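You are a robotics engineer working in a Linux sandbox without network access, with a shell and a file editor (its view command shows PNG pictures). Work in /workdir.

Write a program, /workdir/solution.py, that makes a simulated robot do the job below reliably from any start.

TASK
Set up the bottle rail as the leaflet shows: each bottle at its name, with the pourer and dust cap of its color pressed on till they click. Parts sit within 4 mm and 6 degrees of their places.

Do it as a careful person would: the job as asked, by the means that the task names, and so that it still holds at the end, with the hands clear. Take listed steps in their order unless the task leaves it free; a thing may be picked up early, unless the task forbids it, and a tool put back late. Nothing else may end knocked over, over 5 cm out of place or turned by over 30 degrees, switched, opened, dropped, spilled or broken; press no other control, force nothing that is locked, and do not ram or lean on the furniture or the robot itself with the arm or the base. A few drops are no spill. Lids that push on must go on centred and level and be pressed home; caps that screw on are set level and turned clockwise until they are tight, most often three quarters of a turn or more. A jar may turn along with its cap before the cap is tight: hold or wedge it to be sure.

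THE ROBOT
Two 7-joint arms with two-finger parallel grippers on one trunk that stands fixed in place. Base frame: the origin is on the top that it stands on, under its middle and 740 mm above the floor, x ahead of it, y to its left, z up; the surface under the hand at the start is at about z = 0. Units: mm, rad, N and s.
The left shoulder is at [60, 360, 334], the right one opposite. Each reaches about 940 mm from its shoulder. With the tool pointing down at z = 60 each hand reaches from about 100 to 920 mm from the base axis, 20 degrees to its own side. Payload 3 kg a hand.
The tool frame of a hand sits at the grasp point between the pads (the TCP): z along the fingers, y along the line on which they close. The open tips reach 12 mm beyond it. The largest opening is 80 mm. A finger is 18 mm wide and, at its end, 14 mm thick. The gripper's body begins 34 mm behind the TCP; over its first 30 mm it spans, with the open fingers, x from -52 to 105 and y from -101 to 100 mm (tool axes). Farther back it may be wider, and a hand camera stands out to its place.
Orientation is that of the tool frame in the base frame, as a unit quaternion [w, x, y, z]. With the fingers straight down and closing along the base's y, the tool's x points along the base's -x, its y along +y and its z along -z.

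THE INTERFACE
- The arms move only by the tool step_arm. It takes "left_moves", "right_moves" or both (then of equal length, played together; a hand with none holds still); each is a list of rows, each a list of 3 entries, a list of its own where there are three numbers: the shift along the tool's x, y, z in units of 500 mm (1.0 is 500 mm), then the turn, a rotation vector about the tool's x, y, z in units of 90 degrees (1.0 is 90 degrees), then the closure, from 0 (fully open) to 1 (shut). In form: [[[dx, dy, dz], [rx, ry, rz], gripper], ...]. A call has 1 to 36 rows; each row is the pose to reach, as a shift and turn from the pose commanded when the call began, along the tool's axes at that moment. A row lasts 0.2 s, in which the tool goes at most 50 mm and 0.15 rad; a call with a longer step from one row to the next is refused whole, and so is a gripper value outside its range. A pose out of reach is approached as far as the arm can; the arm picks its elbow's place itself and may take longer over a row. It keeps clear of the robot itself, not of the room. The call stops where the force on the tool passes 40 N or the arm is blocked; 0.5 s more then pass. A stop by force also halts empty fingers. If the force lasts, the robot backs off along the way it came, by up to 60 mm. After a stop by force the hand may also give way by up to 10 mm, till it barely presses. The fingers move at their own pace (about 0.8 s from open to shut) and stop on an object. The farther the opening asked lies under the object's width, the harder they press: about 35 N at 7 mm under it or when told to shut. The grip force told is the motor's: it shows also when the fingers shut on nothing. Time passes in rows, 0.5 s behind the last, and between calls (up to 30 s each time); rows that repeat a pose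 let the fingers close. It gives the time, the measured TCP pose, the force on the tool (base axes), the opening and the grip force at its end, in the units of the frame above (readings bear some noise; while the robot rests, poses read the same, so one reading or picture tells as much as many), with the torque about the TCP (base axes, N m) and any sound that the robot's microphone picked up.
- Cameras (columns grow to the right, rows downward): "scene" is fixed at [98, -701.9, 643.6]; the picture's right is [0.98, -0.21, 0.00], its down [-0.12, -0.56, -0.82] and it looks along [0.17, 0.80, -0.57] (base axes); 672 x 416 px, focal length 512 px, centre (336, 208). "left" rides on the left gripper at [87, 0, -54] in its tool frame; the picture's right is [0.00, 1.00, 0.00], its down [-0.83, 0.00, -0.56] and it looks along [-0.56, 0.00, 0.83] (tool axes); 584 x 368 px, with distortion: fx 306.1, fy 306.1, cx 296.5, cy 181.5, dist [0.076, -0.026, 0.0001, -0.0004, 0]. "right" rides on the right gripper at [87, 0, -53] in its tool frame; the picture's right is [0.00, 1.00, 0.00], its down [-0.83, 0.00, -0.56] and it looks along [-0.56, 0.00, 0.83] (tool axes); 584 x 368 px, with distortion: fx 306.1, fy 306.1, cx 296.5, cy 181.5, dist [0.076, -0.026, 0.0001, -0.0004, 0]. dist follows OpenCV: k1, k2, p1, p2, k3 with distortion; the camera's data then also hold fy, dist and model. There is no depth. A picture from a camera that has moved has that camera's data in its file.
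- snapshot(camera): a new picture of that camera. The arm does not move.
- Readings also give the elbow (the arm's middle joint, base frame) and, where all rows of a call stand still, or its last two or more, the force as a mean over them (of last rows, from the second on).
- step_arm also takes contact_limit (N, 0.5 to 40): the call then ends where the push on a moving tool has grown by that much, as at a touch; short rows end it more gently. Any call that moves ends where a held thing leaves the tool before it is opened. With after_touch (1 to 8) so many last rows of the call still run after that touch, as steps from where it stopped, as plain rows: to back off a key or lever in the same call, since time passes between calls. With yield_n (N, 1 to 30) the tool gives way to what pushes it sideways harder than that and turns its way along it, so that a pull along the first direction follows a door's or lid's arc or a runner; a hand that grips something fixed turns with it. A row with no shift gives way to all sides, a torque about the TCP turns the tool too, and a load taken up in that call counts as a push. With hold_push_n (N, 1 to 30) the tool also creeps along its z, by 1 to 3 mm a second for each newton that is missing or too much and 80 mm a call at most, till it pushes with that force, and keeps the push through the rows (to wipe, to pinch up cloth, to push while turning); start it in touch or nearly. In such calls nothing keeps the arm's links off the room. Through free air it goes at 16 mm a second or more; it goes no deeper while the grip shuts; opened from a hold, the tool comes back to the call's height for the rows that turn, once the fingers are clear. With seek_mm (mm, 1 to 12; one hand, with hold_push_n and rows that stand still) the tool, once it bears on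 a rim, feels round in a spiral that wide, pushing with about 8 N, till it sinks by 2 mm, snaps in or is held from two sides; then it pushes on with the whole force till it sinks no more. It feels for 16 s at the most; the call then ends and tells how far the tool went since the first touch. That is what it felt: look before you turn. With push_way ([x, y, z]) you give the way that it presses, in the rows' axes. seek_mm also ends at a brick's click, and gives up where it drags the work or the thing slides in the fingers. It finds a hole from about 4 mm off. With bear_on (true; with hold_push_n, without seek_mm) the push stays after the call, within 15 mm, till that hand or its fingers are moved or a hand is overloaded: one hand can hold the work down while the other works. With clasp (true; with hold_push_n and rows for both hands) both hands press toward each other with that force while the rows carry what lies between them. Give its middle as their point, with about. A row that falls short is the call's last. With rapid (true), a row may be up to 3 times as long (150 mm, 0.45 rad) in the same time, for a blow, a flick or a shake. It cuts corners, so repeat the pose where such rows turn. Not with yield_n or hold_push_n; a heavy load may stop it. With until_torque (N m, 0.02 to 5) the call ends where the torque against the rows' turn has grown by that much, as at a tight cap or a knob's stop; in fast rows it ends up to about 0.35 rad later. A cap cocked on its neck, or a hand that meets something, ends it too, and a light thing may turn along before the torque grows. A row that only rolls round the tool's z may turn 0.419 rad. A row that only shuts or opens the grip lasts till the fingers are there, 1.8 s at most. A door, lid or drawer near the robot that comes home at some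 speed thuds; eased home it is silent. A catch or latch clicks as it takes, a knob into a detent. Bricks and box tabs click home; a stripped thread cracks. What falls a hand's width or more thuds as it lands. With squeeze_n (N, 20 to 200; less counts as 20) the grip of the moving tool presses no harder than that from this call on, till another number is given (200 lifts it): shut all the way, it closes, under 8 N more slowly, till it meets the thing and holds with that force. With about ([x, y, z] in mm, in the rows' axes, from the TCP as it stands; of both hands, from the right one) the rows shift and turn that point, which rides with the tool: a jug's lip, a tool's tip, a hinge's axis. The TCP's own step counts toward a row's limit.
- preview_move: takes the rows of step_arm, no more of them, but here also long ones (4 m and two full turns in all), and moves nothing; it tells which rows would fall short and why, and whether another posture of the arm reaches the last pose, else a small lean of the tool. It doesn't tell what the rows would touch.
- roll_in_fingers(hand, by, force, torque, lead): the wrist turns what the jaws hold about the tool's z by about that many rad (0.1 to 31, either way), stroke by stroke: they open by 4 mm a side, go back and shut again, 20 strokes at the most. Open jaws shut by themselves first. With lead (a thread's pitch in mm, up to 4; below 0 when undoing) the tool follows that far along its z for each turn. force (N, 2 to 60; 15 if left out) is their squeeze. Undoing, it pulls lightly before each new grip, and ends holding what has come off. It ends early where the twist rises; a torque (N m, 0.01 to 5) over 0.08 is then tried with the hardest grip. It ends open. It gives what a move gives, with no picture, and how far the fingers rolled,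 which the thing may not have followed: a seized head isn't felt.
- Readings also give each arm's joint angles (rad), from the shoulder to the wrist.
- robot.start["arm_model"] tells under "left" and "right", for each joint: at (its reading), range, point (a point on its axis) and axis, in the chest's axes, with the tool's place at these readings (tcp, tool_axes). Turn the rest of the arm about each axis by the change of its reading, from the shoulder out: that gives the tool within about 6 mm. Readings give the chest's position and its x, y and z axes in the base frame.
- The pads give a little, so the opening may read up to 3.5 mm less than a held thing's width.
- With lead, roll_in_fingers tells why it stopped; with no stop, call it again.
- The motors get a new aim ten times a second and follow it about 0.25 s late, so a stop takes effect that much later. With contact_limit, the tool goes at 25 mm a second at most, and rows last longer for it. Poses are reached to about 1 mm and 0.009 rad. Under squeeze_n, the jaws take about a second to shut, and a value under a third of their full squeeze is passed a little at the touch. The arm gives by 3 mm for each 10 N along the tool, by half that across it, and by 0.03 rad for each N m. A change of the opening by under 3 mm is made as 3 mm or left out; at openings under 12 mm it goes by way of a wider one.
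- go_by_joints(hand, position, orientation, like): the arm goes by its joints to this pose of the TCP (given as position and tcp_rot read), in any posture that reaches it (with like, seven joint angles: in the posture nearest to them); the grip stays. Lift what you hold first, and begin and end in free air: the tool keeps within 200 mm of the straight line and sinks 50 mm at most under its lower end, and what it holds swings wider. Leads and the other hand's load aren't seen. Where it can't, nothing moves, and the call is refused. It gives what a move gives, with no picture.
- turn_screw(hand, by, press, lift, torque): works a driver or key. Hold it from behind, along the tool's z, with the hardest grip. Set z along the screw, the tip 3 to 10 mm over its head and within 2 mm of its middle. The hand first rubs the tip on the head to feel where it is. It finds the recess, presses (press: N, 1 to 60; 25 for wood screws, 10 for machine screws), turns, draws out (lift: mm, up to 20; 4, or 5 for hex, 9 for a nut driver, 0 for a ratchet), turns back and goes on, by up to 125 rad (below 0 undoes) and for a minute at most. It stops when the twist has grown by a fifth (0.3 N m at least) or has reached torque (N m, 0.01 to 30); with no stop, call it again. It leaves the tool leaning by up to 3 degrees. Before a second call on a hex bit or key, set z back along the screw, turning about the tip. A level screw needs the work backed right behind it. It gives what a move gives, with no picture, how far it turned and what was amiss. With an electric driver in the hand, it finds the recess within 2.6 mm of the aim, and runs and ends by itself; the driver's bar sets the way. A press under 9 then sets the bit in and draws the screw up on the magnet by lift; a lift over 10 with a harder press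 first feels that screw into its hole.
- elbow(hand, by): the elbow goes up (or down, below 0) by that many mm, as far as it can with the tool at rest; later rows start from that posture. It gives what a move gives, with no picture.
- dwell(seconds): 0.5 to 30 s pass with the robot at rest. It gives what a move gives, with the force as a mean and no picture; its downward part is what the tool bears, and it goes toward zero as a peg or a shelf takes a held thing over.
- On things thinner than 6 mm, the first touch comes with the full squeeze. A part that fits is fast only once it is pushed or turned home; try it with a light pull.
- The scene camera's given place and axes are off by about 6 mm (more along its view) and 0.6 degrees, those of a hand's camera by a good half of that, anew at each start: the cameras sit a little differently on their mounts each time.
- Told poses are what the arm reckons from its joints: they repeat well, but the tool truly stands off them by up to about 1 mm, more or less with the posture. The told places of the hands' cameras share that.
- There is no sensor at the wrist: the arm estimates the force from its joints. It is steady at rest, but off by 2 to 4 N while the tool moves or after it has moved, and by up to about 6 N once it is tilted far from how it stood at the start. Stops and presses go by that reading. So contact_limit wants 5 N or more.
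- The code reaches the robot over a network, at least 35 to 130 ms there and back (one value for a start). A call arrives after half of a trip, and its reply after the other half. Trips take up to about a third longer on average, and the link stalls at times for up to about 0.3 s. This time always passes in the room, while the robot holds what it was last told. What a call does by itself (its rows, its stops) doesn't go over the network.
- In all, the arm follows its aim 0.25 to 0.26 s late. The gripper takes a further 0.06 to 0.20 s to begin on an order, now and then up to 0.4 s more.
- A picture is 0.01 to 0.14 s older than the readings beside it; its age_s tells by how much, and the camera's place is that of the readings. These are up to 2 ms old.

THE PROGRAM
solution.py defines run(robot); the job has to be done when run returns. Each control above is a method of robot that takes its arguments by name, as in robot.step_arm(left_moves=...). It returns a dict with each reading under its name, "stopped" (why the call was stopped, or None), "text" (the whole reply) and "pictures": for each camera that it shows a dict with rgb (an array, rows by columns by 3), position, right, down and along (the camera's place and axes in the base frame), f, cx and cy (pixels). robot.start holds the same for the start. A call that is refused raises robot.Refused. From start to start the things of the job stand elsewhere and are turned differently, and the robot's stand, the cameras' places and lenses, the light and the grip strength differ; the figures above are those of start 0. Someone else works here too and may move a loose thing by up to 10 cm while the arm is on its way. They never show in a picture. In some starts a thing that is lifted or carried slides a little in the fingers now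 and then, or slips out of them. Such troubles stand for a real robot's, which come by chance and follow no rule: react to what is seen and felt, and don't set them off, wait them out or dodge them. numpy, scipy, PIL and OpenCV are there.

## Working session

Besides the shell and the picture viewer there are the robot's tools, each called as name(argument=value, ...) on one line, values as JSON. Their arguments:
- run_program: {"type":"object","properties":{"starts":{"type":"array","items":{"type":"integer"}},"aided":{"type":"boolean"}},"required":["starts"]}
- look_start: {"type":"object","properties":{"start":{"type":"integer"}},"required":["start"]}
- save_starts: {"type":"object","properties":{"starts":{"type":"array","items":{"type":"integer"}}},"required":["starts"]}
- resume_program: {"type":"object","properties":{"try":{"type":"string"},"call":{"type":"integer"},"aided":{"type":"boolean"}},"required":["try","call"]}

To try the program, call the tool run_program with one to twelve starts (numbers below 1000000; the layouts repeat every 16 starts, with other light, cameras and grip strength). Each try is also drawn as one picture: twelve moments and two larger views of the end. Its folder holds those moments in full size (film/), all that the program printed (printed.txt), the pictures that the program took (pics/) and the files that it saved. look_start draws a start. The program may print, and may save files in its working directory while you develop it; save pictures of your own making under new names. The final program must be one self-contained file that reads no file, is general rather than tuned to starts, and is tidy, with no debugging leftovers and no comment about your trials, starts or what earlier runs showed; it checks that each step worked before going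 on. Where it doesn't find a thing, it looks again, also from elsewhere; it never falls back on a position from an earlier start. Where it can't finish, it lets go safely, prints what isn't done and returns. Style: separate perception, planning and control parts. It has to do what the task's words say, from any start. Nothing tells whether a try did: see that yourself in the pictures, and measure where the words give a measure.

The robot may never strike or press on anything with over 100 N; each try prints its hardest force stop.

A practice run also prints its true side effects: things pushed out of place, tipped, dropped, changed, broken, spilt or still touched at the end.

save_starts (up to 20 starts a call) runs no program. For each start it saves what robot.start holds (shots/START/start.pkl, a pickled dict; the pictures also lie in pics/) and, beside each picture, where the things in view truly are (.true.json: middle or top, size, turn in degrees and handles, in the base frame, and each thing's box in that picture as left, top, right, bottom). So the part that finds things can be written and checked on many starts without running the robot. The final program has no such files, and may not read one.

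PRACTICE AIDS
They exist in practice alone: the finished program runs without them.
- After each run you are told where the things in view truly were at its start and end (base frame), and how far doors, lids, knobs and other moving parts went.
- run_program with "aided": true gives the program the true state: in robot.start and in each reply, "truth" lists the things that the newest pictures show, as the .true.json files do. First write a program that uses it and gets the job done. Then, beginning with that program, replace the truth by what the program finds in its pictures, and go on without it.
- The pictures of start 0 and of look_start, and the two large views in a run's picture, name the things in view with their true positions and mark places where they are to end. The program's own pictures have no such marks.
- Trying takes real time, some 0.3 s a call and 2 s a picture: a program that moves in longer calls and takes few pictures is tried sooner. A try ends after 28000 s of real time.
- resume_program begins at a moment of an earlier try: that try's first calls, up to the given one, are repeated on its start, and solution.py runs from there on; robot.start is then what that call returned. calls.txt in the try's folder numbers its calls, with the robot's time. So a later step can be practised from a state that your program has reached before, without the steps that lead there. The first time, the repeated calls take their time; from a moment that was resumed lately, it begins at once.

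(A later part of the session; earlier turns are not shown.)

run_program(starts=[3,0,5], aided=true)

```text
start 3: the program ran to its end; ended at 678 s after 414 calls; force stops 0; side effects: none; picture: runs/015_start3/film.png
truly, at the start (base frame, mm): bottle rail middle [334.0, 199.0, 25.0], turned -51.0 degrees; small light rum bottle middle [210.0, 485.0, 78.0], turned 52.0 degrees; small gold rum bottle middle [314.0, 492.0, 78.0], turned 158.0 degrees; small dark rum bottle middle [266.0, 395.0, 78.0], turned 155.0 degrees; small lime juice bottle middle [431.0, 504.0, 78.0], turned 161.0 degrees; blue pourer middle [418.0, -95.0, 42.0], turned -84.0 degrees; blue dust cap middle [303.0, -273.0, 8.0], turned 57.0 degrees; yellow pourer middle [408.0, 4.0, 42.0], turned -84.0 degrees; yellow dust cap middle [204.0, -143.0, 8.0], turned 144.0 degrees; red pourer middle [505.0, -119.0, 19.0], turned 68.0 degrees; red dust cap middle [332.0, -53.0, 8.0], turned -140.0 degrees; green pourer middle [413.0, -45.0, 42.0], turned -84.0 degrees; green dust cap middle [267.0, -74.0, 8.0], turned -157.0 degrees; leaflet middle [612.0, 176.0, 133.0], turned -99.0 degrees; drying block middle [416.0, -70.0, 14.0], turned -84.0 degrees
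truly, at the end (base frame, mm): bottle rail middle [334.0, 199.0, 25.0], turned -51.0 degrees; small light rum bottle middle [266.0, 285.0, 86.0], turned 61.0 degrees; small gold rum bottle middle [311.0, 229.0, 86.0], turned 91.0 degrees; small dark rum bottle middle [358.0, 171.0, 86.0], turned 115.0 degrees; small lime juice bottle middle [403.0, 111.0, 86.0], turned 127.0 degrees; blue pourer middle [266.0, 285.0, 177.0], turned 55.0 degrees; blue dust cap middle [266.0, 285.0, 199.0], turned 53.0 degrees; yellow pourer middle [311.0, 229.0, 177.0], turned -65.0 degrees; yellow dust cap middle [311.0, 229.0, 199.0], turned 63.0 degrees; red pourer middle [358.0, 171.0, 177.0], turned -148.0 degrees; red dust cap middle [358.0, 171.0, 199.0], turned 58.0 degrees; green pourer middle [403.0, 111.0, 177.0], turned -65.0 degrees; green dust cap middle [403.0, 111.0, 199.0], turned -88.0 degrees
The yellow bottle is in place.
The red bottle is in place.
The green bottle is in place.
The blue bottle is in place.
The green pourer is in place.
The yellow pourer is in place.
The blue pourer is in place.
The red pourer is in place.
The red cap is in place.
The blue cap is in place.
The green cap is in place.
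The yellow cap is in place.
The bottle rail is set up.

start 0: the program ran to its end; ended at 767 s after 476 calls; force stops 0; side effects: none; picture: runs/015_start0/film.png
truly, at the start (base frame, mm): bottle rail middle [338.0, 52.0, 25.0], turned 9.0 degrees; small light rum bottle middle [262.0, 373.0, 78.0], turned -64.0 degrees; small gold rum bottle middle [437.0, 215.0, 78.0], turned 160.0 degrees; small dark rum bottle middle [307.0, 266.0, 78.0], turned 65.0 degrees; small lime juice bottle middle [394.0, 327.0, 78.0], turned 7.0 degrees; blue pourer middle [355.0, -269.0, 42.0], turned -92.0 degrees; blue dust cap middle [173.0, -189.0, 8.0], turned 90.0 degrees; yellow pourer middle [389.0, -124.0, 19.0], turned 55.0 degrees; yellow dust cap middle [184.0, -77.0, 8.0], turned -135.0 degrees; red pourer middle [423.0, -279.0, 19.0], turned 128.0 degrees; red dust cap middle [278.0, -72.0, 8.0], turned 14.0 degrees; green pourer middle [356.0, -219.0, 42.0], turned -92.0 degrees; green dust cap middle [279.0, -166.0, 8.0], turned 125.0 degrees; leaflet middle [650.0, 43.0, 133.0], turned -85.0 degrees; drying block middle [356.0, -244.0, 14.0], turned -92.0 degrees
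truly, at the end (base frame, mm): bottle rail middle [338.0, 52.0, 25.0], turned 9.0 degrees; small light rum bottle middle [229.0, 35.0, 86.0], turned -5.0 degrees; small gold rum bottle middle [303.0, 48.0, 86.0], turned 172.0 degrees; small dark rum bottle middle [375.0, 58.0, 86.0], turned 22.0 degrees; small lime juice bottle middle [448.0, 67.0, 86.0], turned -14.0 degrees; blue pourer middle [229.0, 35.0, 177.0], turned -51.0 degrees; blue dust cap middle [229.0, 35.0, 199.0], turned -72.0 degrees; yellow pourer middle [303.0, 48.0, 177.0], turned 76.0 degrees; yellow dust cap middle [303.0, 48.0, 199.0], turned -102.0 degrees; red pourer middle [375.0, 58.0, 177.0], turned -92.0 degrees; red dust cap middle [375.0, 58.0, 199.0], turned -102.0 degrees; green pourer middle [448.0, 67.0, 177.0], turned -62.0 degrees; green dust cap middle [448.0, 67.0, 199.0], turned -64.0 degrees
The blue bottle is in place.
The yellow bottle is in place.
The red bottle is in place.
The green bottle is in place.
The green pourer is in place.
The blue pourer is in place.
The red pourer is in place.
Trying again: the yellow pourer lies otherwise than planned.
The yellow pourer is in place.
The blue cap is in place.
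The green cap is in place.
Trying again: the yellow cap lies otherwise than planned.
Trying again: a move was refused: it found no way there; nothing moved.
The red cap is in place.
Trying again: a move was refused: it found no way there; nothing moved.
Trying again: a move was refused: it found no way there; nothing moved.
The yellow cap is in place.
The bottle rail is set up.

start 5: the program ran to its end; ended at 622 s after 421 calls; force stops 0; side effects: none; picture: runs/015_start5/film.png
truly, at the start (base frame, mm): bottle rail middle [315.0, 67.0, 25.0], turned 26.0 degrees; small light rum bottle middle [207.0, 328.0, 78.0], turned 69.0 degrees; small gold rum bottle middle [396.0, 226.0, 78.0], turned -23.0 degrees; small dark rum bottle middle [343.0, 378.0, 78.0], turned 157.0 degrees; small lime juice bottle middle [440.0, 315.0, 78.0], turned 166.0 degrees; blue pourer middle [334.0, -305.0, 19.0], turned 79.0 degrees; blue dust cap middle [254.0, -375.0, 8.0], turned -35.0 degrees; yellow pourer middle [354.0, -86.0, 19.0], turned 72.0 degrees; yellow dust cap middle [163.0, -110.0, 8.0], turned 167.0 degrees; red pourer middle [473.0, -318.0, 19.0], turned -72.0 degrees; red dust cap middle [261.0, -99.0, 8.0], turned 114.0 degrees; green pourer middle [385.0, -225.0, 42.0], turned -90.0 degrees; green dust cap middle [224.0, -299.0, 8.0], turned -33.0 degrees; leaflet middle [661.0, 37.0, 133.0], turned -91.0 degrees; drying block middle [385.0, -250.0, 14.0], turned -90.0 degrees
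truly, at the end (base frame, mm): bottle rail middle [315.0, 67.0, 25.0], turned 26.0 degrees; small light rum bottle middle [217.0, 18.0, 86.0], turned 121.0 degrees; small gold rum bottle middle [280.0, 51.0, 86.0], turned -13.0 degrees; small dark rum bottle middle [349.0, 82.0, 86.0], turned -174.0 degrees; small lime juice bottle middle [417.0, 113.0, 86.0], turned 166.0 degrees; blue pourer middle [217.0, 18.0, 177.0], turned -80.0 degrees; blue dust cap middle [217.0, 18.0, 199.0], turned -92.0 degrees; yellow pourer middle [280.0, 51.0, 177.0], turned -80.0 degrees; yellow dust cap middle [180.0, -128.0, 47.0], turned -136.0 degrees; red pourer middle [349.0, 82.0, 177.0], turned -50.0 degrees; red dust cap middle [349.0, 82.0, 199.0], turned -39.0 degrees; green pourer middle [417.0, 113.0, 177.0], turned -71.0 degrees; green dust cap middle [417.0, 113.0, 199.0], turned -42.0 degrees; drying block middle [385.0, -250.0, 14.0], turned -90.0 degrees
The blue bottle is in place.
The yellow bottle is in place.
The red bottle is in place.
The green bottle is in place.
The red pourer is in place.
The green pourer is in place.
The yellow pourer is in place.
The blue pourer is in place.
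Trying again: the blue cap has moved.
The green cap is in place.
Trying again: the blue cap lies otherwise than planned.
The red cap is in place.
The blue cap is in place.
Trying again: a move was refused: it found no way there; nothing moved.
Trying again: the left arm stopped short.
Trying again: the left arm stopped short.
Trying again: the left arm stopped short.
Stopped: the yellow cap cannot be put down.
Not done: yellow cap.
```

```bash
cd /workdir; ls; ls runs 2>/dev/null | tail; cat build.sh; wc -l src/*.py tmp/dev.py
```

```text
build.sh
pics
runs
shots
solution.py
src
src_v1
start0
tmp
011_start48
011_start49
011_start50
011_start51
012_start0
013_start3
014_start3
015_start0
015_start3
015_start5
#!/bin/bash
# usage: build.sh [dev]
cd /workdir
python3 - "$1" <<'P'
import sys
def head(t): return '# '+'='*86+'\n# '+t+'\n# '+'='*86+'\n\n'
r=lambda f:open('src/'+f+'.py').read().strip('\n')
def sec(t,*fs):
    b='\n\n\n'.join(map(r,fs)); return head(t)+('\n' if b.startswith(('class','def','@')) else '')+b
s='\n\n\n'.join([r('p1_common'),sec('Perception','see1','see2','see3','see4'),sec('Planning','kin','obst','plan'),sec('Control','ctl','job')])+'\n'
if sys.argv[1]=='dev': s+=open('tmp/dev.py').read()
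open('solution.py','w').write(s); compile(s,'s','exec')
P
  176 src/ctl.py
  457 src/job.py
  127 src/kin.py
   43 src/obst.py
  302 src/p1_common.py
  348 src/plan.py
  186 src/see1.py
   22 src/see2.py
  231 src/see3.py
   95 src/see4.py
   75 tmp/dev.py
 2062 total
```

```bash
cd /workdir; cat tmp/show.sh; cat tmp/dev.py
```

```text
#!/bin/bash
# show.sh run from to : dev log without joint angles and neighbour lists
awk -v a=$2 -v b=$3 '{n=$1+0; if ($1 ~ /^[0-9]+$/) c=n; if (c>=a && c<=b) print}' /workdir/runs/$1/dev.txt | grep -v '^            ' | sed -E 's/ \[[- 0-9.]{30,}\] ?/ /; s/stopped in row/row/; s/\((left|right) hand\): //; s/the force on the tool changed by as much as was asked.*/limit/' | cut -c1-${4:-170}


# ---- development logging only
import pickle, time as _time, traceback
np.set_printoptions(suppress=True, linewidth=200)
_BN={'blue':'light rum','yellow':'gold rum','red':'dark rum','green':'lime juice'}
_D=dict(f=None,truth={},log=[],link=None,pic=None,t=0,n=0)
def _w(*a): print('%3d %4.0f'%(_D['n'],_D['t']),*a,file=_D['f'],flush=True)
def _tn(p): return 'small %s bottle'%_BN[p.colour] if p.kind=='bottle' else p.colour+(' pourer' if p.kind=='pourer' else ' dust cap')
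def _err(p,axes=None):
    t=_D['truth'].get(_tn(p))
    if not t: return ''
    e=p.point(p.shape.length/2)-t['centre']
    w=unit((p.middle-_D['pic'].camera.position)*[1,1,0]); e=np.array([e@w,e@np.cross(UP,w),e[2]])
    return 'err(depth,lat,z) %s tilt %.0f/%.0f'%(e.round(1),np.degrees(np.arccos(np.clip(p.axis[2],-1,1))),t['tilt'])+(' yaw %.0f/%.0f'%(np.degrees(p.azimuth),t['yaw']) if p.kind=='cap' and not p.standing else '')
_call=Link.call
def _logged_call(self,control,**kw):
    h=kw.get('hand') or kw.get('camera') or ('left' if 'left_moves' in kw else 'right'); q0=np.array(self.readings[h+'_joint angles']); t0=self.readings['time_s']
    try: r=_call(self,control,**kw)
    except Mishap as m: _w('  REFUSED',control,h,m,kw.get('position'),kw.get('like'),q0); raise
    _D['n']+=1; R=self.readings; _D['t']=R['time_s']; q=np.array(R[h+'_joint angles'])
    if control=='snapshot':
        old=_D['truth']; new={t['name']:t for t in r.get('truth',[])}
        _D['truth']=new; _D.setdefault('all',{})
        for n,t in new.items():
            o=_D['all'].get(n)
            if o and np.linalg.norm(np.subtract(o['centre'],t['centre']))>3 and not any(a.held and _tn(a.held)==n for a in _D['job'].arms.values()): _w('  (truth moved)',n,o['centre'],'->',t['centre'],t['tilt'])
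            _D['all'][n]=t
    x=(' STOP '+r['stopped'][:150] if r.get('stopped') else '')+(' HEARD '+str(r['heard']) if r.get('heard') else '')+(' OUT-OF-REACH' if 'out of reach' in r['text'] else '')
    if control=='go_by_joints': _w('  gj',h[0],np.round(kw['position']),'dq %.2f dt %.1f off %.2f'%(np.abs(q-q0).max(),R['time_s']-t0,np.abs(q-kw['like']).max()),q.round(2),x)
    if control=='step_arm': _w('  st',h[0],len(kw[h+'_moves']),kw.get('contact_limit',''),R[h+'_position'],'F',R[h+'_contact_force'],'w',R[h+'_gripper_width'],R[h+'_grasp_force'],q.round(2),x)
    return r
Link.call=_logged_call
_look=Arm.look
def _logged_look(self):
    p=_look(self); q=copy.copy(p); q.__dict__.pop('maps',None); q.rgb=q.rgb.astype(np.uint8)
    P=lambda a:(a.position,a.rotation); T=lambda a:(a.kind,a.colour,P(a.pose),a.score); sc=_D['job'].scene
    _D['log'].append(dict(n=_D['n'],hand=self.hand,by=[f.name for f in traceback.extract_stack()[-4:-1]],rgb=q.rgb,camera=P(p.camera),tool=P(p.tool),opening=p.opening,joints=self.joints,focal=p.focal,centre=p.centre,dist=p.distortion,truth=_D['truth'],held=self.held and T(self.held),parts=[T(a) for a in sc.parts.values()],fix={k:getattr(sc,k) and P(getattr(sc,k)) for k in ('rail','block','leaflet')},plates=sc.plates,seated=set(_D['job'].seated)))
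    _D['pic']=p; return p
Arm.look=_logged_look
def _wrap(name,show):
    f=globals()[name]
    def g(*a,**k):
        r=f(*a,**k); _w(name,show(r,*a)); return r
    globals()[name]=g
_wrap('find_parts',lambda r,pics,*a:''.join('\n            %s %.2f %s'%(n,p.score,_err(p)) for n,p in r.items()))
_wrap('measure_held',lambda r,pic,h:'%s %.2f shift %s turn %.1f %s'%(r.name,r.score,(r.pose.position-h.pose.position).round(1),np.degrees(angle_between(r.axis,h.axis)),_err(r.at(pic.tool.carry(r.pose)))))
_wrap('measure_seated',lambda r,pic,p:'%s %.2f shift %s %s'%(r.name,r.score,(r.pose.position-p.pose.position).round(1),_err(r)))
_wrap('measure_rail',lambda r,pics,p:'%.2f n%d shift %s true %s got %s'%(r.support,r.points,(r.pose.position-p.position).round(1),(_D['truth'].get('bottle rail') or {}).get('centre'),r.pose.position.round(1)))
_wrap('find_fixture',lambda r,pics,n:'%s %.2f %s'%(n,r.support,r.pose.position.round(1)))
_wrap('calibrate_mount',lambda r,*a:'%.2f %s'%(r[1],r[0].position.round(1)))
_wrap('plan_move_aside',lambda r,*a:r and r.middle.round())
_choose=Job.choose
def _logged_choose(self,parts):
    t=_time.process_time(); r=_choose(self,parts)
    if r: a,p,v,s=r; _w('\n==== choose',a.hand,p.name,p.middle.round(),'aside' if s else '','az %.0f lean %.0f h %d open %.0f cost %.1f cpu %.0f'%(np.degrees(v.grasp.azimuth),np.degrees(v.grasp.lean),v.grasp.height,v.opening,v.cost,_time.process_time()-t))
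    return r
Job.choose=_logged_choose
_hold=Arm.take_hold
def _logged_hold(self,part): _w('take_hold %.2f'%part.score,_err(part)); return _hold(self,part)
Arm.take_hold=_logged_hold
_push=Job.push_home
def _logged_push(self,arm,visit,goal): _w('push_home goal',goal.position.round(1),'slant %.0f'%np.degrees(angle_between(goal.rotation[:,2],-UP))); return _push(self,arm,visit,goal)
Job.push_home=_logged_push
def _mishap_init(self,*a): Exception.__init__(self,*a); _w('MISHAP',*a)
Mishap.__init__=_mishap_init
_init=Job.__init__
def _job_init(self,robot): _D['job']=self; _init(self,robot)
Job.__init__=_job_init
_run=run
def run(robot):
    _D['f']=open('dev.txt','w'); t=_time.time()
    try: _run(robot)
    finally:
        pickle.dump(_D['log'],open('looks.pkl','wb')); _w('real %.0f cpu %.0f'%(_time.time()-t,_time.process_time()))
```

```bash
cd /workdir; cat src/ctl.py src/job.py
```

```text
class Mishap(Exception):
    """A step did not go as it should."""


class Refusal(Mishap):
    """The robot did not accept a call."""


class Stuck(Exception):
    """The job cannot go on."""


class Link:
    """The calls to the robot, its latest readings, and the count of clicks that it has heard."""

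    def __init__(self, robot):
        self.robot, self.readings, self.clicks = robot, dict(robot.start), 0

    def call(self, control, **arguments):
        try:
            reply = getattr(self.robot, control)(**arguments)
        except self.robot.Refused as refusal:
            raise Refusal(f"a move was refused: {refusal}") from refusal
        self.readings.update(reply)
        self.clicks += "snap" in str(reply.get("heard"))
        return reply


def told_camera(shot):
    axes = np.transpose([shot["right"], shot["down"], shot["along"]])
    return Pose(np.array(shot["position"], float), Rotation.from_matrix(axes).as_matrix())


class Arm:
    """One arm with its gripper and its camera. Its aim is the pose that it was last told."""

    FULL_OPENING = 80.0
    CAP_OPENING = 11.5

    def __init__(self, link, hand):
        self.link, self.hand = link, hand
        self.kinematics = Kinematics(link.readings["arm_model"][hand], np.array(link.readings["chest position"]))
        self.aim, self.asked_opening = self.tool, self.FULL_OPENING
        self.held = self.dropped = None
        shot = link.readings["pictures"][hand]
        self.mount, self.calibrated = self.tool.relative(told_camera(shot)), False
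        self.calibrate(shot)

        side = np.sign(self.kinematics.shoulder[1])
        rest = Pose(self.kinematics.shoulder + [270, 200 * side, 110], tool_rotation(0.5 * side))
        postures = self.kinematics.postures(rest)
        self.home = postures[np.abs(postures[:, [2, 4]]).sum(axis=1).argmin()]

    def reading(self, name):
        return np.array(self.link.readings[f"{self.hand}_{name}"], float)

    @property
    def tool(self):
        return Pose(self.reading("position"), Rotation.from_quat(np.roll(self.reading("tcp_rot"), -1)).as_matrix())

    @property
    def joints(self):
        return self.reading("joint angles")

    @property
    def opening(self):
        return float(self.reading("gripper_width"))

    @property
    def at_home(self):
        return np.abs(self.joints - self.home).max() < 0.2

    @property
    def carried(self):
        """The held part in the base frame."""
        return self.held.at(self.tool.carry(self.held.pose))

    # ---- Camera

    def calibrate(self, shot):
        mount, support = calibrate_mount(Picture(shot, self.mount, ORIGIN, self.opening))
        if support > 0.65:
            self.mount, self.calibrated = mount, True

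    def look(self):
        self.link.call("dwell", seconds=0.5)
        self.check_grip()
        shot = self.link.call("snapshot", camera=self.hand)["pictures"][self.hand]
        if not self.calibrated and self.held is None:
            self.calibrate(shot)
        return Picture(shot, self.tool.carry(self.mount), self.tool, self.opening)

    # ---- Moves

    def send(self, control, end, **arguments):
        """Makes a move that is to end at that pose. Returns whether it ran to its end."""
        reply = self.link.call(control, **arguments)
        done = not reply["stopped"] and "out of reach" not in reply["text"]
        self.aim = end if done else self.tool
        self.check_grip()
        return done

    def step(self, poses, **options):
        rows = [[(local.position / 500).tolist(),
                 (Rotation.from_matrix(local.rotation).as_rotvec() / (np.pi / 2)).tolist(),
                 1 - self.asked_opening / self.FULL_OPENING] for local in map(self.aim.relative, poses)]
        return self.send("step_arm", poses[-1], **{f"{self.hand}_moves": rows}, **options)

    def check_arrival(self, done):
        """After a move through free air the tool has to be at its aim."""
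        distance, angle = self.aim.gap(self.tool)
        if distance > 2 or angle > 0.02:
            self.aim = self.tool
        if not done or distance > 10:
            raise Mishap(f"the {self.hand} arm stopped short")

    def move(self, *corners):
        """Goes along straight lines through free air."""
        corners = [self.aim, *corners]
        poses = [pose for a, b in zip(corners, corners[1:]) for pose in straight_line(a, b, 30)]
        for first in range(0, len(poses), 30):
            self.check_arrival(self.step(poses[first:first + 30]))

    def feel_to(self, pose, limit, stride=5.0):
        """Goes slowly straight to the pose till the push grows by limit. Returns the way left."""
        self.step(straight_line(self.aim, pose, stride)[:36], contact_limit=limit)
        return pose.gap(self.tool)[0]

    def ease_off(self):
        self.step([self.tool])

    def travel(self, waypoints, splits=2):
        """Goes by its joints through the postures; a leg that is refused, in halves."""
        for joints in waypoints:
            pose = self.kinematics.pose(joints)
            quaternion = np.roll(Rotation.from_matrix(pose.rotation).as_quat(), 1)
            try:
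                self.check_arrival(self.send("go_by_joints", pose, hand=self.hand, position=pose.position.tolist(),
                                             orientation=quaternion.tolist(), like=joints.tolist()))
            except Refusal:
                if not splits:
                    raise
                self.travel([(self.joints + joints) / 2, joints], splits - 1)

    # ---- Gripper

    def set_opening(self, opening):
        if abs(opening - self.asked_opening) > 0.5:
            self.asked_opening = opening
            self.step([self.aim])

    def grips(self):
        return self.opening > 3 and self.reading("grasp_force") > 0.7

    def check_grip(self):
        if self.held and not self.grips():
            self.held, self.dropped = None, self.carried
            raise Mishap(f"the {self.dropped.name} slipped out of the fingers")

    def take_hold(self, part):
        """Shuts the fingers on the part; on a cap, which is soft, only till they feel it."""
        held = part.at(self.tool.relative(part.pose))
        if part.kind == "cap":
            opening = width_in_fingers(held)
            while opening > self.CAP_OPENING and self.reading("grasp_force") < 1.5:
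                opening = opening - 4 if opening > self.CAP_OPENING + 7 else self.CAP_OPENING
                self.set_opening(opening)
        else:
            self.set_opening(0.0)
        if not self.grips():
            raise Mishap(f"the fingers missed the {part.name}")
        self.held = held.at(held.pose.shifted([0.0, -held.middle[1], 0.0]))

    def let_go(self, opening):
        self.held, self.dropped = None, self.carried
        self.set_opening(max(opening, self.opening + 5))
# Views that together cover the table: the hand, the camera's place and the place that it looks at.
SURVEY = (
    ("right", (285, -300, 470), (300, -300, 0)),
    ("right", (295, 0, 470), (310, 0, 0)),
    ("right", (385, -150, 495), (540, -110, 0)),
    ("left", (290, 230, 560), (310, 230, 0)),
    ("left", (390, 315, 540), (540, 290, 0)),
    ("left", (290, 480, 560), (310, 480, 0)),
)
WIDER_SURVEY = (
    ("right", (430, -380, 480), (560, -420, 0)),
    ("right", (330, -150, 450), (140, -130, 0)),
    ("left", (330, 130, 450), (140, 130, 0)),
    ("left", (450, 480, 520), (540, 540, 0)),
)
# The camera's places for looking at the rail: along it, to its side and up.
RAIL_VIEWS = ((0, 190, 330), (0, 110, 380), (-120, 200, 300), (120, 200, 300))
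FIXTURE_SUPPORT = {"rail": 0.35, "leaflet": 0.3, "block": 0.34}
PARTS = [(kind, colour) for kind in SHAPES for colour in COLOURS]
MOST_TRIES = 8
TOUCH = 8.0
PRESSES = (18.0, 28.0)
NEAR = 38.0
# The gaps between a held part and its seat at which the camera looks at both.
HIGH_GAP, LOW_GAP = 45.0, 10.0
# Offsets by which a part that does not go in is tried anew: along the camera's view, and across.
NUDGES = ((0, 0), (2.2, 0), (-2.2, 0), (0, 0), (0, 2), (0, -2))


class Job:
    """The job, step by step. One arm works at a time, while the other waits at its home."""

    def __init__(self, robot):
        self.link = Link(robot)
        self.arms = {hand: Arm(self.link, hand) for hand in ("right", "left")}
        self.stand = stand_surface([arm.kinematics.shoulder for arm in self.arms.values()])
        self.scene = Scene()
        self.seated, self.lost = set(), set()
        self.tries, self.moved_aside = Counter(), Counter()
        self.failed_grasps = defaultdict(list)

    # ---- Sharing the room

    def other(self, arm):
        return next(other for other in self.arms.values() if other is not arm)

    def planner(self, arm, other_at_home=True):
        other = self.other(arm)
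        surface = other.kinematics.surface(other.home if other_at_home else other.joints)
        return Planner(arm.kinematics, arm.joints, self.scene, np.vstack([self.stand, surface]), arm.held)

    def get_clear(self, arm):
        """Backs the hand off till it has room for a joint move."""
        for _ in range(6):
            step = self.planner(arm).way_clear(arm.aim)
            if not step or not arm.step([step]):
                break

    def go_home(self, arm):
        if not arm.at_home:
            waypoints = self.planner(arm, other_at_home=False).joint_way(arm.home)
            if not waypoints:
                self.get_clear(arm)
                waypoints = self.planner(arm, other_at_home=False).joint_way(arm.home)
            if not waypoints:
                raise Mishap(f"the {arm.hand} arm has no free way home")
            arm.travel(waypoints)

    def travel(self, arm, visit):
        """Brings the arm to the outer end of the visit's way in."""
        self.go_home(self.other(arm))
        arm.travel(visit.waypoints)

    # ---- Looking

    def view(self, eye, target, arms=None, azimuths=AZIMUTHS[::3]):
        """Pictures of the target from that place: one, or none if no arm gets its camera there."""
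        eye, target = np.array(eye, float), np.array(target, float)
        for arm in arms or sorted(self.arms.values(), key=lambda arm: -eye[1] * arm.kinematics.shoulder[1]):
            visit = self.planner(arm).plan_pose([viewing_pose(eye, target, azimuth, arm.mount) for azimuth in azimuths])
            if visit:
                self.travel(arm, visit)
                arm.set_opening(arm.FULL_OPENING)
                return [arm.look()]
        return []

    def survey(self, views):
        return [picture for hand, eye, target in views
                for picture in self.view(eye, target, [self.arms[hand]], (0.0, np.pi))]

    def rail_views(self, height):
        """Pictures of the rail at that height, one place after another, from the near side first."""
        for (along, aside, rise), side in product(RAIL_VIEWS, (1, -1)):
            rail = self.scene.rail
            side *= np.sign(rail.rotation[:2, 1] @ [-1, -1])
            yield from self.view(rail.to_base([along, side * aside, rise]), rail.to_base(height * UP))

    def find_fixtures(self, pictures):
        fits = {name: find_fixture(pictures, name) for name in FIXTURE_SUPPORT}
        poses = {name: fit.pose for name, fit in fits.items() if fit.support > FIXTURE_SUPPORT[name]}
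        self.scene = replace(self.scene, **poses)
        return len(poses) == len(fits)

    def note(self, found):
        self.scene = replace(self.scene, parts={**self.scene.parts, **found})
        self.lost -= set(found)

    def loose(self):
        return [(kind, colour) for kind, colour in PARTS if f"{colour} {kind}" not in self.seated]

    def read_rail(self, pictures):
        """Looks at the rail from its sides, till it is measured from near and its names are read."""
        for picture in self.rail_views(30):
            fit = measure_rail([picture], self.scene.rail)
            if fit.support > FIXTURE_SUPPORT["rail"]:
                pictures = pictures + [picture]
                self.scene = replace(self.scene, rail=fit.pose, plates=read_plates(pictures, fit.pose))
                if self.scene.plates:
                    return
        raise Mishap("the names on the rail could not be read")

    def get_to_know_the_table(self):
        for arm in self.arms.values():
            arm.move(arm.aim.shifted([-30.0, 0.0, max(420 - arm.aim.position[2], 0.0)]))
        pictures = self.survey(SURVEY)
        if not self.find_fixtures(pictures):
            pictures += self.survey(WIDER_SURVEY)
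            self.find_fixtures(pictures)
        if self.scene.rail is None or self.scene.leaflet is None:
            raise Mishap("the rail or the leaflet was not found")
        self.lost = {f"{colour} {kind}" for kind, colour in PARTS}
        self.note(find_parts(pictures, self.scene, PARTS))
        if self.lost:
            self.note(find_parts(pictures + self.survey(WIDER_SURVEY), self.scene, PARTS))
        self.read_rail(pictures)

    def search(self, kind, colour):
        """Looks for a loose part: round its last known place, then all over the table."""
        name = f"{colour} {kind}"
        last = self.scene.parts.get(name)
        views = [(eye, target) for _, eye, target in SURVEY + WIDER_SURVEY]
        if last:
            spot = last.middle * [1, 1, 0]
            views.sort(key=lambda view: np.linalg.norm(view[1] - spot))
            views[:0] = [(spot + offset, spot) for offset in ((40, 0, 440), (0, -130, 420), (0, 130, 420))]
        for eye, target in views:
            found = find_parts(self.view(eye, target), self.scene, [(kind, colour)])
            if found and found[name].score > (SEEN + SEEN_WELL) / 2:
                self.note(found)
                return
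        self.tries[name] += MOST_TRIES // 2
        raise Mishap(f"the {name} is nowhere to be seen")

    def inspect(self, kind):
        """Looks the rail over. Parts of that kind that are not at their places count as lost again."""
        doubted = [part for part in self.scene.parts.values() if part.kind == kind and part.name in self.seated]
        for picture in self.rail_views(170) if doubted else ():
            doubted = [part for part in doubted if measure_seated([picture], part).score < SEEN]
            if not doubted:
                return True
        for part in doubted:
            print(f"The {part.name} is not seen at its place.")
            self.seated.remove(part.name)
            self.lost.add(part.name)
        return not doubted

    # ---- Taking

    def choose(self, parts):
        """The arm, part and visit to go on with, and whether the part is only to be moved aside."""
        best, limit = None, np.inf
        parts = sorted(parts, key=lambda part: self.tries[part.name])
        planners = {arm: self.planner(arm) for arm in sorted(self.arms.values(), key=lambda arm: arm.at_home)}
        for aside, arm, part in product((False, True), planners, parts):
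            cost = 0.5 * arm.at_home + 0.3 * self.tries[part.name] + aside * (3.0 + 2 * self.moved_aside[part.name])
            if limit > max(cost + 0.5, 1.3) and not (aside and part.standing and part.kind == "pourer"):
                plan = planners[arm].plan_grab if aside else planners[arm].plan_take
                visit = plan(part, limit - cost, self.failed_grasps[arm, part.name])
                if visit:
                    best, limit = (arm, part, visit, aside), cost + visit.cost
        return best

    def sight(self, arm, part):
        """Looks at a part from over it, and notes where it and its neighbours are."""
        found = find_parts([arm.look()], self.scene, self.loose(), within=170)
        self.note({name: seen for name, seen in found.items() if seen.score > SEEN_WELL or name == part.name})
        if part.name not in found:
            self.lost.add(part.name)
            raise Mishap(f"the {part.name} is not where it was")
        return found[part.name]

    def refit(self, arm, visit, planned, seen):
        """The visit fitted to where the part is now seen."""
        distance, angle = visit.grasp.pose(planned).gap(visit.grasp.pose(seen))
        fitted = self.planner(arm).later(arm.joints, self.scene.without(seen)).taking(seen, visit.grasp)
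        if distance > 15 or angle > 0.3 or angle_between(planned.axis, seen.axis) > 0.3 or not np.isfinite(fitted.cost):
            raise Mishap(f"the {seen.name} lies otherwise than planned")
        return replace(fitted, way_out=fitted.way_out[:len(visit.way_out)])

    def take(self, arm, part, visit):
        """Takes the part and lifts it. Returns it as it lay."""
        self.travel(arm, visit)
        arm.set_opening(visit.opening)
        arm.move(visit.way_in[0])
        seen = self.sight(arm, part)
        visit = self.refit(arm, visit, part, seen)
        try:
            arm.move(backed_off(visit.goal, NEAR))
            picture = arm.look()
            part = fit_resting([picture], seen, reaches_for(picture, seen, 5))
            if part.score < SEEN or np.linalg.norm(part.middle - seen.middle) > 5:
                raise Mishap(f"the {part.name} has moved")
            visit = self.refit(arm, visit, seen, part)
            arm.set_opening(visit.opening)
            arm.move(backed_off(visit.goal, NEAR - 8))
            if arm.feel_to(visit.goal, TOUCH) > 3:
                raise Mishap(f"the fingers met something before the {part.name}")
            arm.take_hold(part)
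        except Mishap:
            arm.set_opening(visit.opening)
            arm.move(visit.way_in[0])
            raise
        self.scene = self.scene.without(part)
        arm.move(visit.way_out[0], visit.way_out[-1])
        return part

    def put_down(self, arm, visit):
        self.travel(arm, visit)
        arm.move(visit.way_in[0], visit.goal.shifted(30 * UP))
        arm.feel_to(visit.goal, TOUCH)
        self.scene = self.scene.with_part(arm.carried)
        arm.let_go(visit.opening)
        arm.move(visit.way_out[-1])

    def move_aside(self, arm, as_it_lay):
        """Puts the held part down where it can be taken in the way that its seat asks for."""
        carrier = self.planner(arm)
        moved = plan_move_aside(as_it_lay, carrier, [self.planner(taker) for taker in self.arms.values()])
        self.moved_aside[as_it_lay.name] += 1
        if not moved:
            raise Mishap(f"there is no better place for the {as_it_lay.name}")
        self.put_down(arm, carrier.plan_put_down(moved))

    # ---- Seating

    def seating_pose(self, arm):
        return seated_pose(arm.held, self.scene.seat(arm.held), arm.aim.rotation)

    def check_seat(self, arm, pictures, known):
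        """Takes over from the pictures where the thing stands that is to receive the held part."""
        held = arm.held
        if held.kind == "bottle":
            fit = measure_rail([picture.behind(known.parts.values()) for picture in pictures], known.rail)
            if fit.support > SEEN_WELL and fit.points > 40:
                self.scene = replace(known, rail=fit.pose)
        else:
            below = measure_seated(pictures, known.parts[f"{held.colour} {BELOW[held.kind]}"])
            if below.score > (SEEN + SEEN_WELL) / 2:
                self.scene = known.with_part(below)

    def bring_over_seat(self, arm):
        """Carries the held part high over its seat. Returns the visit that puts it on."""
        for _ in range(3):
            visit = self.planner(arm).plan_place()
            if not visit:
                break
            self.travel(arm, visit)
            arm.held = measure_held(arm.look(), arm.held)
            if visit.goal.gap(self.seating_pose(arm))[1] < 0.15:
                return visit
        raise Mishap(f"the {arm.held.name} cannot be put on as it is held")

    def line_up(self, arm, visit, gaps):
        """Lowers the held part upright to just over its seat, with a look at each gap.

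        Returns the tool's pose for seating it, or None if it has turned too far in the fingers.
        """
        known, pictures, goal = self.scene, [], self.seating_pose(arm)
        for gap in (*gaps, LOW_GAP, LOW_GAP):
            above = goal.shifted((arm.held.shape.seat[1] + gap) * UP)
            arm.move(above.shifted(max(arm.aim.position[2] - above.position[2], 0.0) * UP), above)
            picture = arm.look()
            arm.held = measure_held(picture, arm.held)
            pictures.append(picture.behind([arm.carried]))
            self.check_seat(arm, pictures, known)
            before, goal = goal, self.seating_pose(arm)
            if visit.goal.gap(goal)[1] > 0.2:
                return None
            distance, angle = before.gap(goal)
            if gap == LOW_GAP and distance < 4 and angle < 0.06:
                break
        return goal

    def enter(self, arm, goal):
        """Lowers the held part gently into or over its seat. Returns whether it went."""
        held, depth = arm.held, arm.held.shape.seat[1]
        arm.move(goal.shifted((depth + LOW_GAP) * UP))
        if held.kind == "cap":
            arm.feel_to(goal.shifted((depth - 8) * UP), TOUCH)
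            seen = measure_held(arm.look(), held)
            if held.pose.gap(seen.pose)[0] > 4:
                arm.held = seen
                return False
        return arm.feel_to(goal.shifted((-6 if held.kind == "bottle" else 2) * UP), TOUCH) < depth / 2

    def press(self, arm, goal, clicks):
        """Presses the held part down till there are more clicks than these. Returns whether it clicked."""
        for force in PRESSES:
            if self.link.clicks == clicks:
                arm.feel_to(goal.shifted(-10 * UP), force, stride=1.5)
        arm.ease_off()
        return self.link.clicks > clicks

    def take_anew(self, arm, visit):
        """Lets the part settle in its seat and takes it as it then sits. Returns the tool's pose."""
        held, part = arm.held, self.as_seated(arm.held)
        arm.let_go(visit.opening)
        part = measure_seated([arm.look()], part)
        goal = seated_pose(held, part.pose.position, arm.aim.rotation)
        if part.score < SEEN:
            raise Mishap(f"the {part.name} has not stayed in its seat")
        arm.move(goal)
        arm.take_hold(part)
        return goal

    def push_home(self, arm, visit, goal):
        """Puts the held part on its seat, with a click unless it is a bottle. Returns whether it is home."""
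        clicks = self.link.clicks
        if not self.enter(arm, goal):
            return False
        return (arm.held.kind == "bottle" or self.press(arm, goal, clicks)
                or self.press(arm, self.take_anew(arm, visit), clicks))

    def as_seated(self, part):
        return part.at(Pose(self.scene.seat(part), np.eye(3)))

    def seat(self, arm):
        """Puts the held part on its seat, lets go and draws back."""
        goal = None
        for ahead, aside in NUDGES:
            gaps = (LOW_GAP,) if goal else (HIGH_GAP, LOW_GAP)
            if not goal:
                visit = self.bring_over_seat(arm)
            goal = self.line_up(arm, visit, gaps)
            if goal:
                across = goal.rotation[:, 1]
                if self.push_home(arm, visit, goal.shifted(aside * across + ahead * np.cross(UP, across))):
                    break
            rise = arm.held.shape.seat[1] + LOW_GAP if goal else APPROACH
            arm.move(arm.aim.shifted(max(self.scene.seat(arm.held)[2] + rise - arm.carried.pose.position[2], 0) * UP))
        else:
            raise Mishap(f"the {arm.held.name} does not go home")
        part = self.as_seated(arm.held)
        self.scene = self.scene.with_part(part)
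        self.seated.add(part.name)
        arm.let_go(visit.opening)
        arm.move(arm.aim.shifted(30 * UP))
        seen = measure_seated([arm.look()], part)
        if seen.score > SEEN_WELL:
            self.scene = self.scene.with_part(seen)
        arm.move(goal.shifted(visit.way_out[-1].position - visit.goal.position))

    # ---- The steps of the leaflet

    def recover(self, arm, as_it_lay):
        """After a mishap: gets the hand clear and empty, and notes where to seek a dropped part."""
        for _ in range(3):
            try:
                self.get_clear(arm)
                visit = arm.held and self.planner(arm).plan_release(as_it_lay)
                if visit:
                    self.put_down(arm, visit)
            except Mishap as mishap:
                print(f"Trying again: {mishap}.")
            if not arm.held:
                break
        else:
            raise Stuck(f"the {arm.held.name} cannot be put down")
        if as_it_lay.name not in self.scene.parts:
            last, seated = arm.dropped.middle, self.as_seated(as_it_lay)
            on_seat = np.linalg.norm((last - seated.middle)[:2]) < 5 and last[2] < seated.middle[2] + 30
            below = as_it_lay.at(as_it_lay.pose.shifted((last - as_it_lay.middle) * [1, 1, 0]))
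            self.scene = self.scene.with_part(seated if on_seat else below)
            self.lost.add(as_it_lay.name)

    def handle(self, arm, part, visit, aside):
        """Takes a part to its seat, or aside."""
        self.tries[part.name] += 1
        try:
            part = self.take(arm, part, visit)
            if aside:
                self.move_aside(arm, part)
            else:
                self.seat(arm)
                print(f"The {part.name} is in place.")
        except Mishap as mishap:
            print(f"Trying again: {mishap}.")
            self.failed_grasps[arm, part.name].append(visit.grasp)
            self.recover(arm, part)

    def pending(self, kind):
        """The colours whose part of that kind can go on next."""
        return [colour for colour in COLOURS
                if f"{colour} {kind}" not in self.seated and self.tries[f"{colour} {kind}"] < MOST_TRIES
                and (kind == "bottle" or f"{colour} {BELOW[kind]}" in self.seated)]

    def set_next(self, kind):
        names = [f"{colour} {kind}" for colour in self.pending(kind)]
        for colour, name in zip(self.pending(kind), names):
            if name in self.lost:
                self.tries[name] += 1
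                self.search(kind, colour)
        choice = self.choose([self.scene.parts[name] for name in names])
        if choice:
            self.handle(*choice)
        else:
            self.tries.update(names * 2)
            self.lost.update(names)
            self.rest()
            raise Mishap(f"no arm can get at the remaining {kind}s")

    def set_all(self, kind):
        for _ in range(MOST_TRIES * (len(COLOURS) + 1)):
            try:
                if self.pending(kind):
                    self.set_next(kind)
                elif self.inspect(kind):
                    return
            except Mishap as mishap:
                print(f"Trying again: {mishap}.")

    def rest(self):
        for arm in sorted(self.arms.values(), key=lambda arm: arm.at_home):
            self.go_home(arm)

    def give_up(self):
        """Lowers whatever is still held till it rests, and lets go."""
        for arm in self.arms.values():
            with suppress(Mishap):
                for _ in range(3):
                    if arm.held and arm.feel_to(arm.aim.shifted(-170 * UP), TOUCH) > 5:
                        arm.let_go(arm.opening + 15)
                        self.get_clear(arm)


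def run(robot):
    job = Job(robot)
    try:
        job.get_to_know_the_table()
        for kind in SHAPES:
            job.set_all(kind)
        job.rest()
    except (Mishap, Stuck) as reason:
        print(f"Stopped: {reason}.")
        job.give_up()
    undone = [f"{colour} {kind}" for kind, colour in job.loose()]
    print(f"Not done: {', '.join(undone)}." if undone else "The bottle rail is set up.")
```

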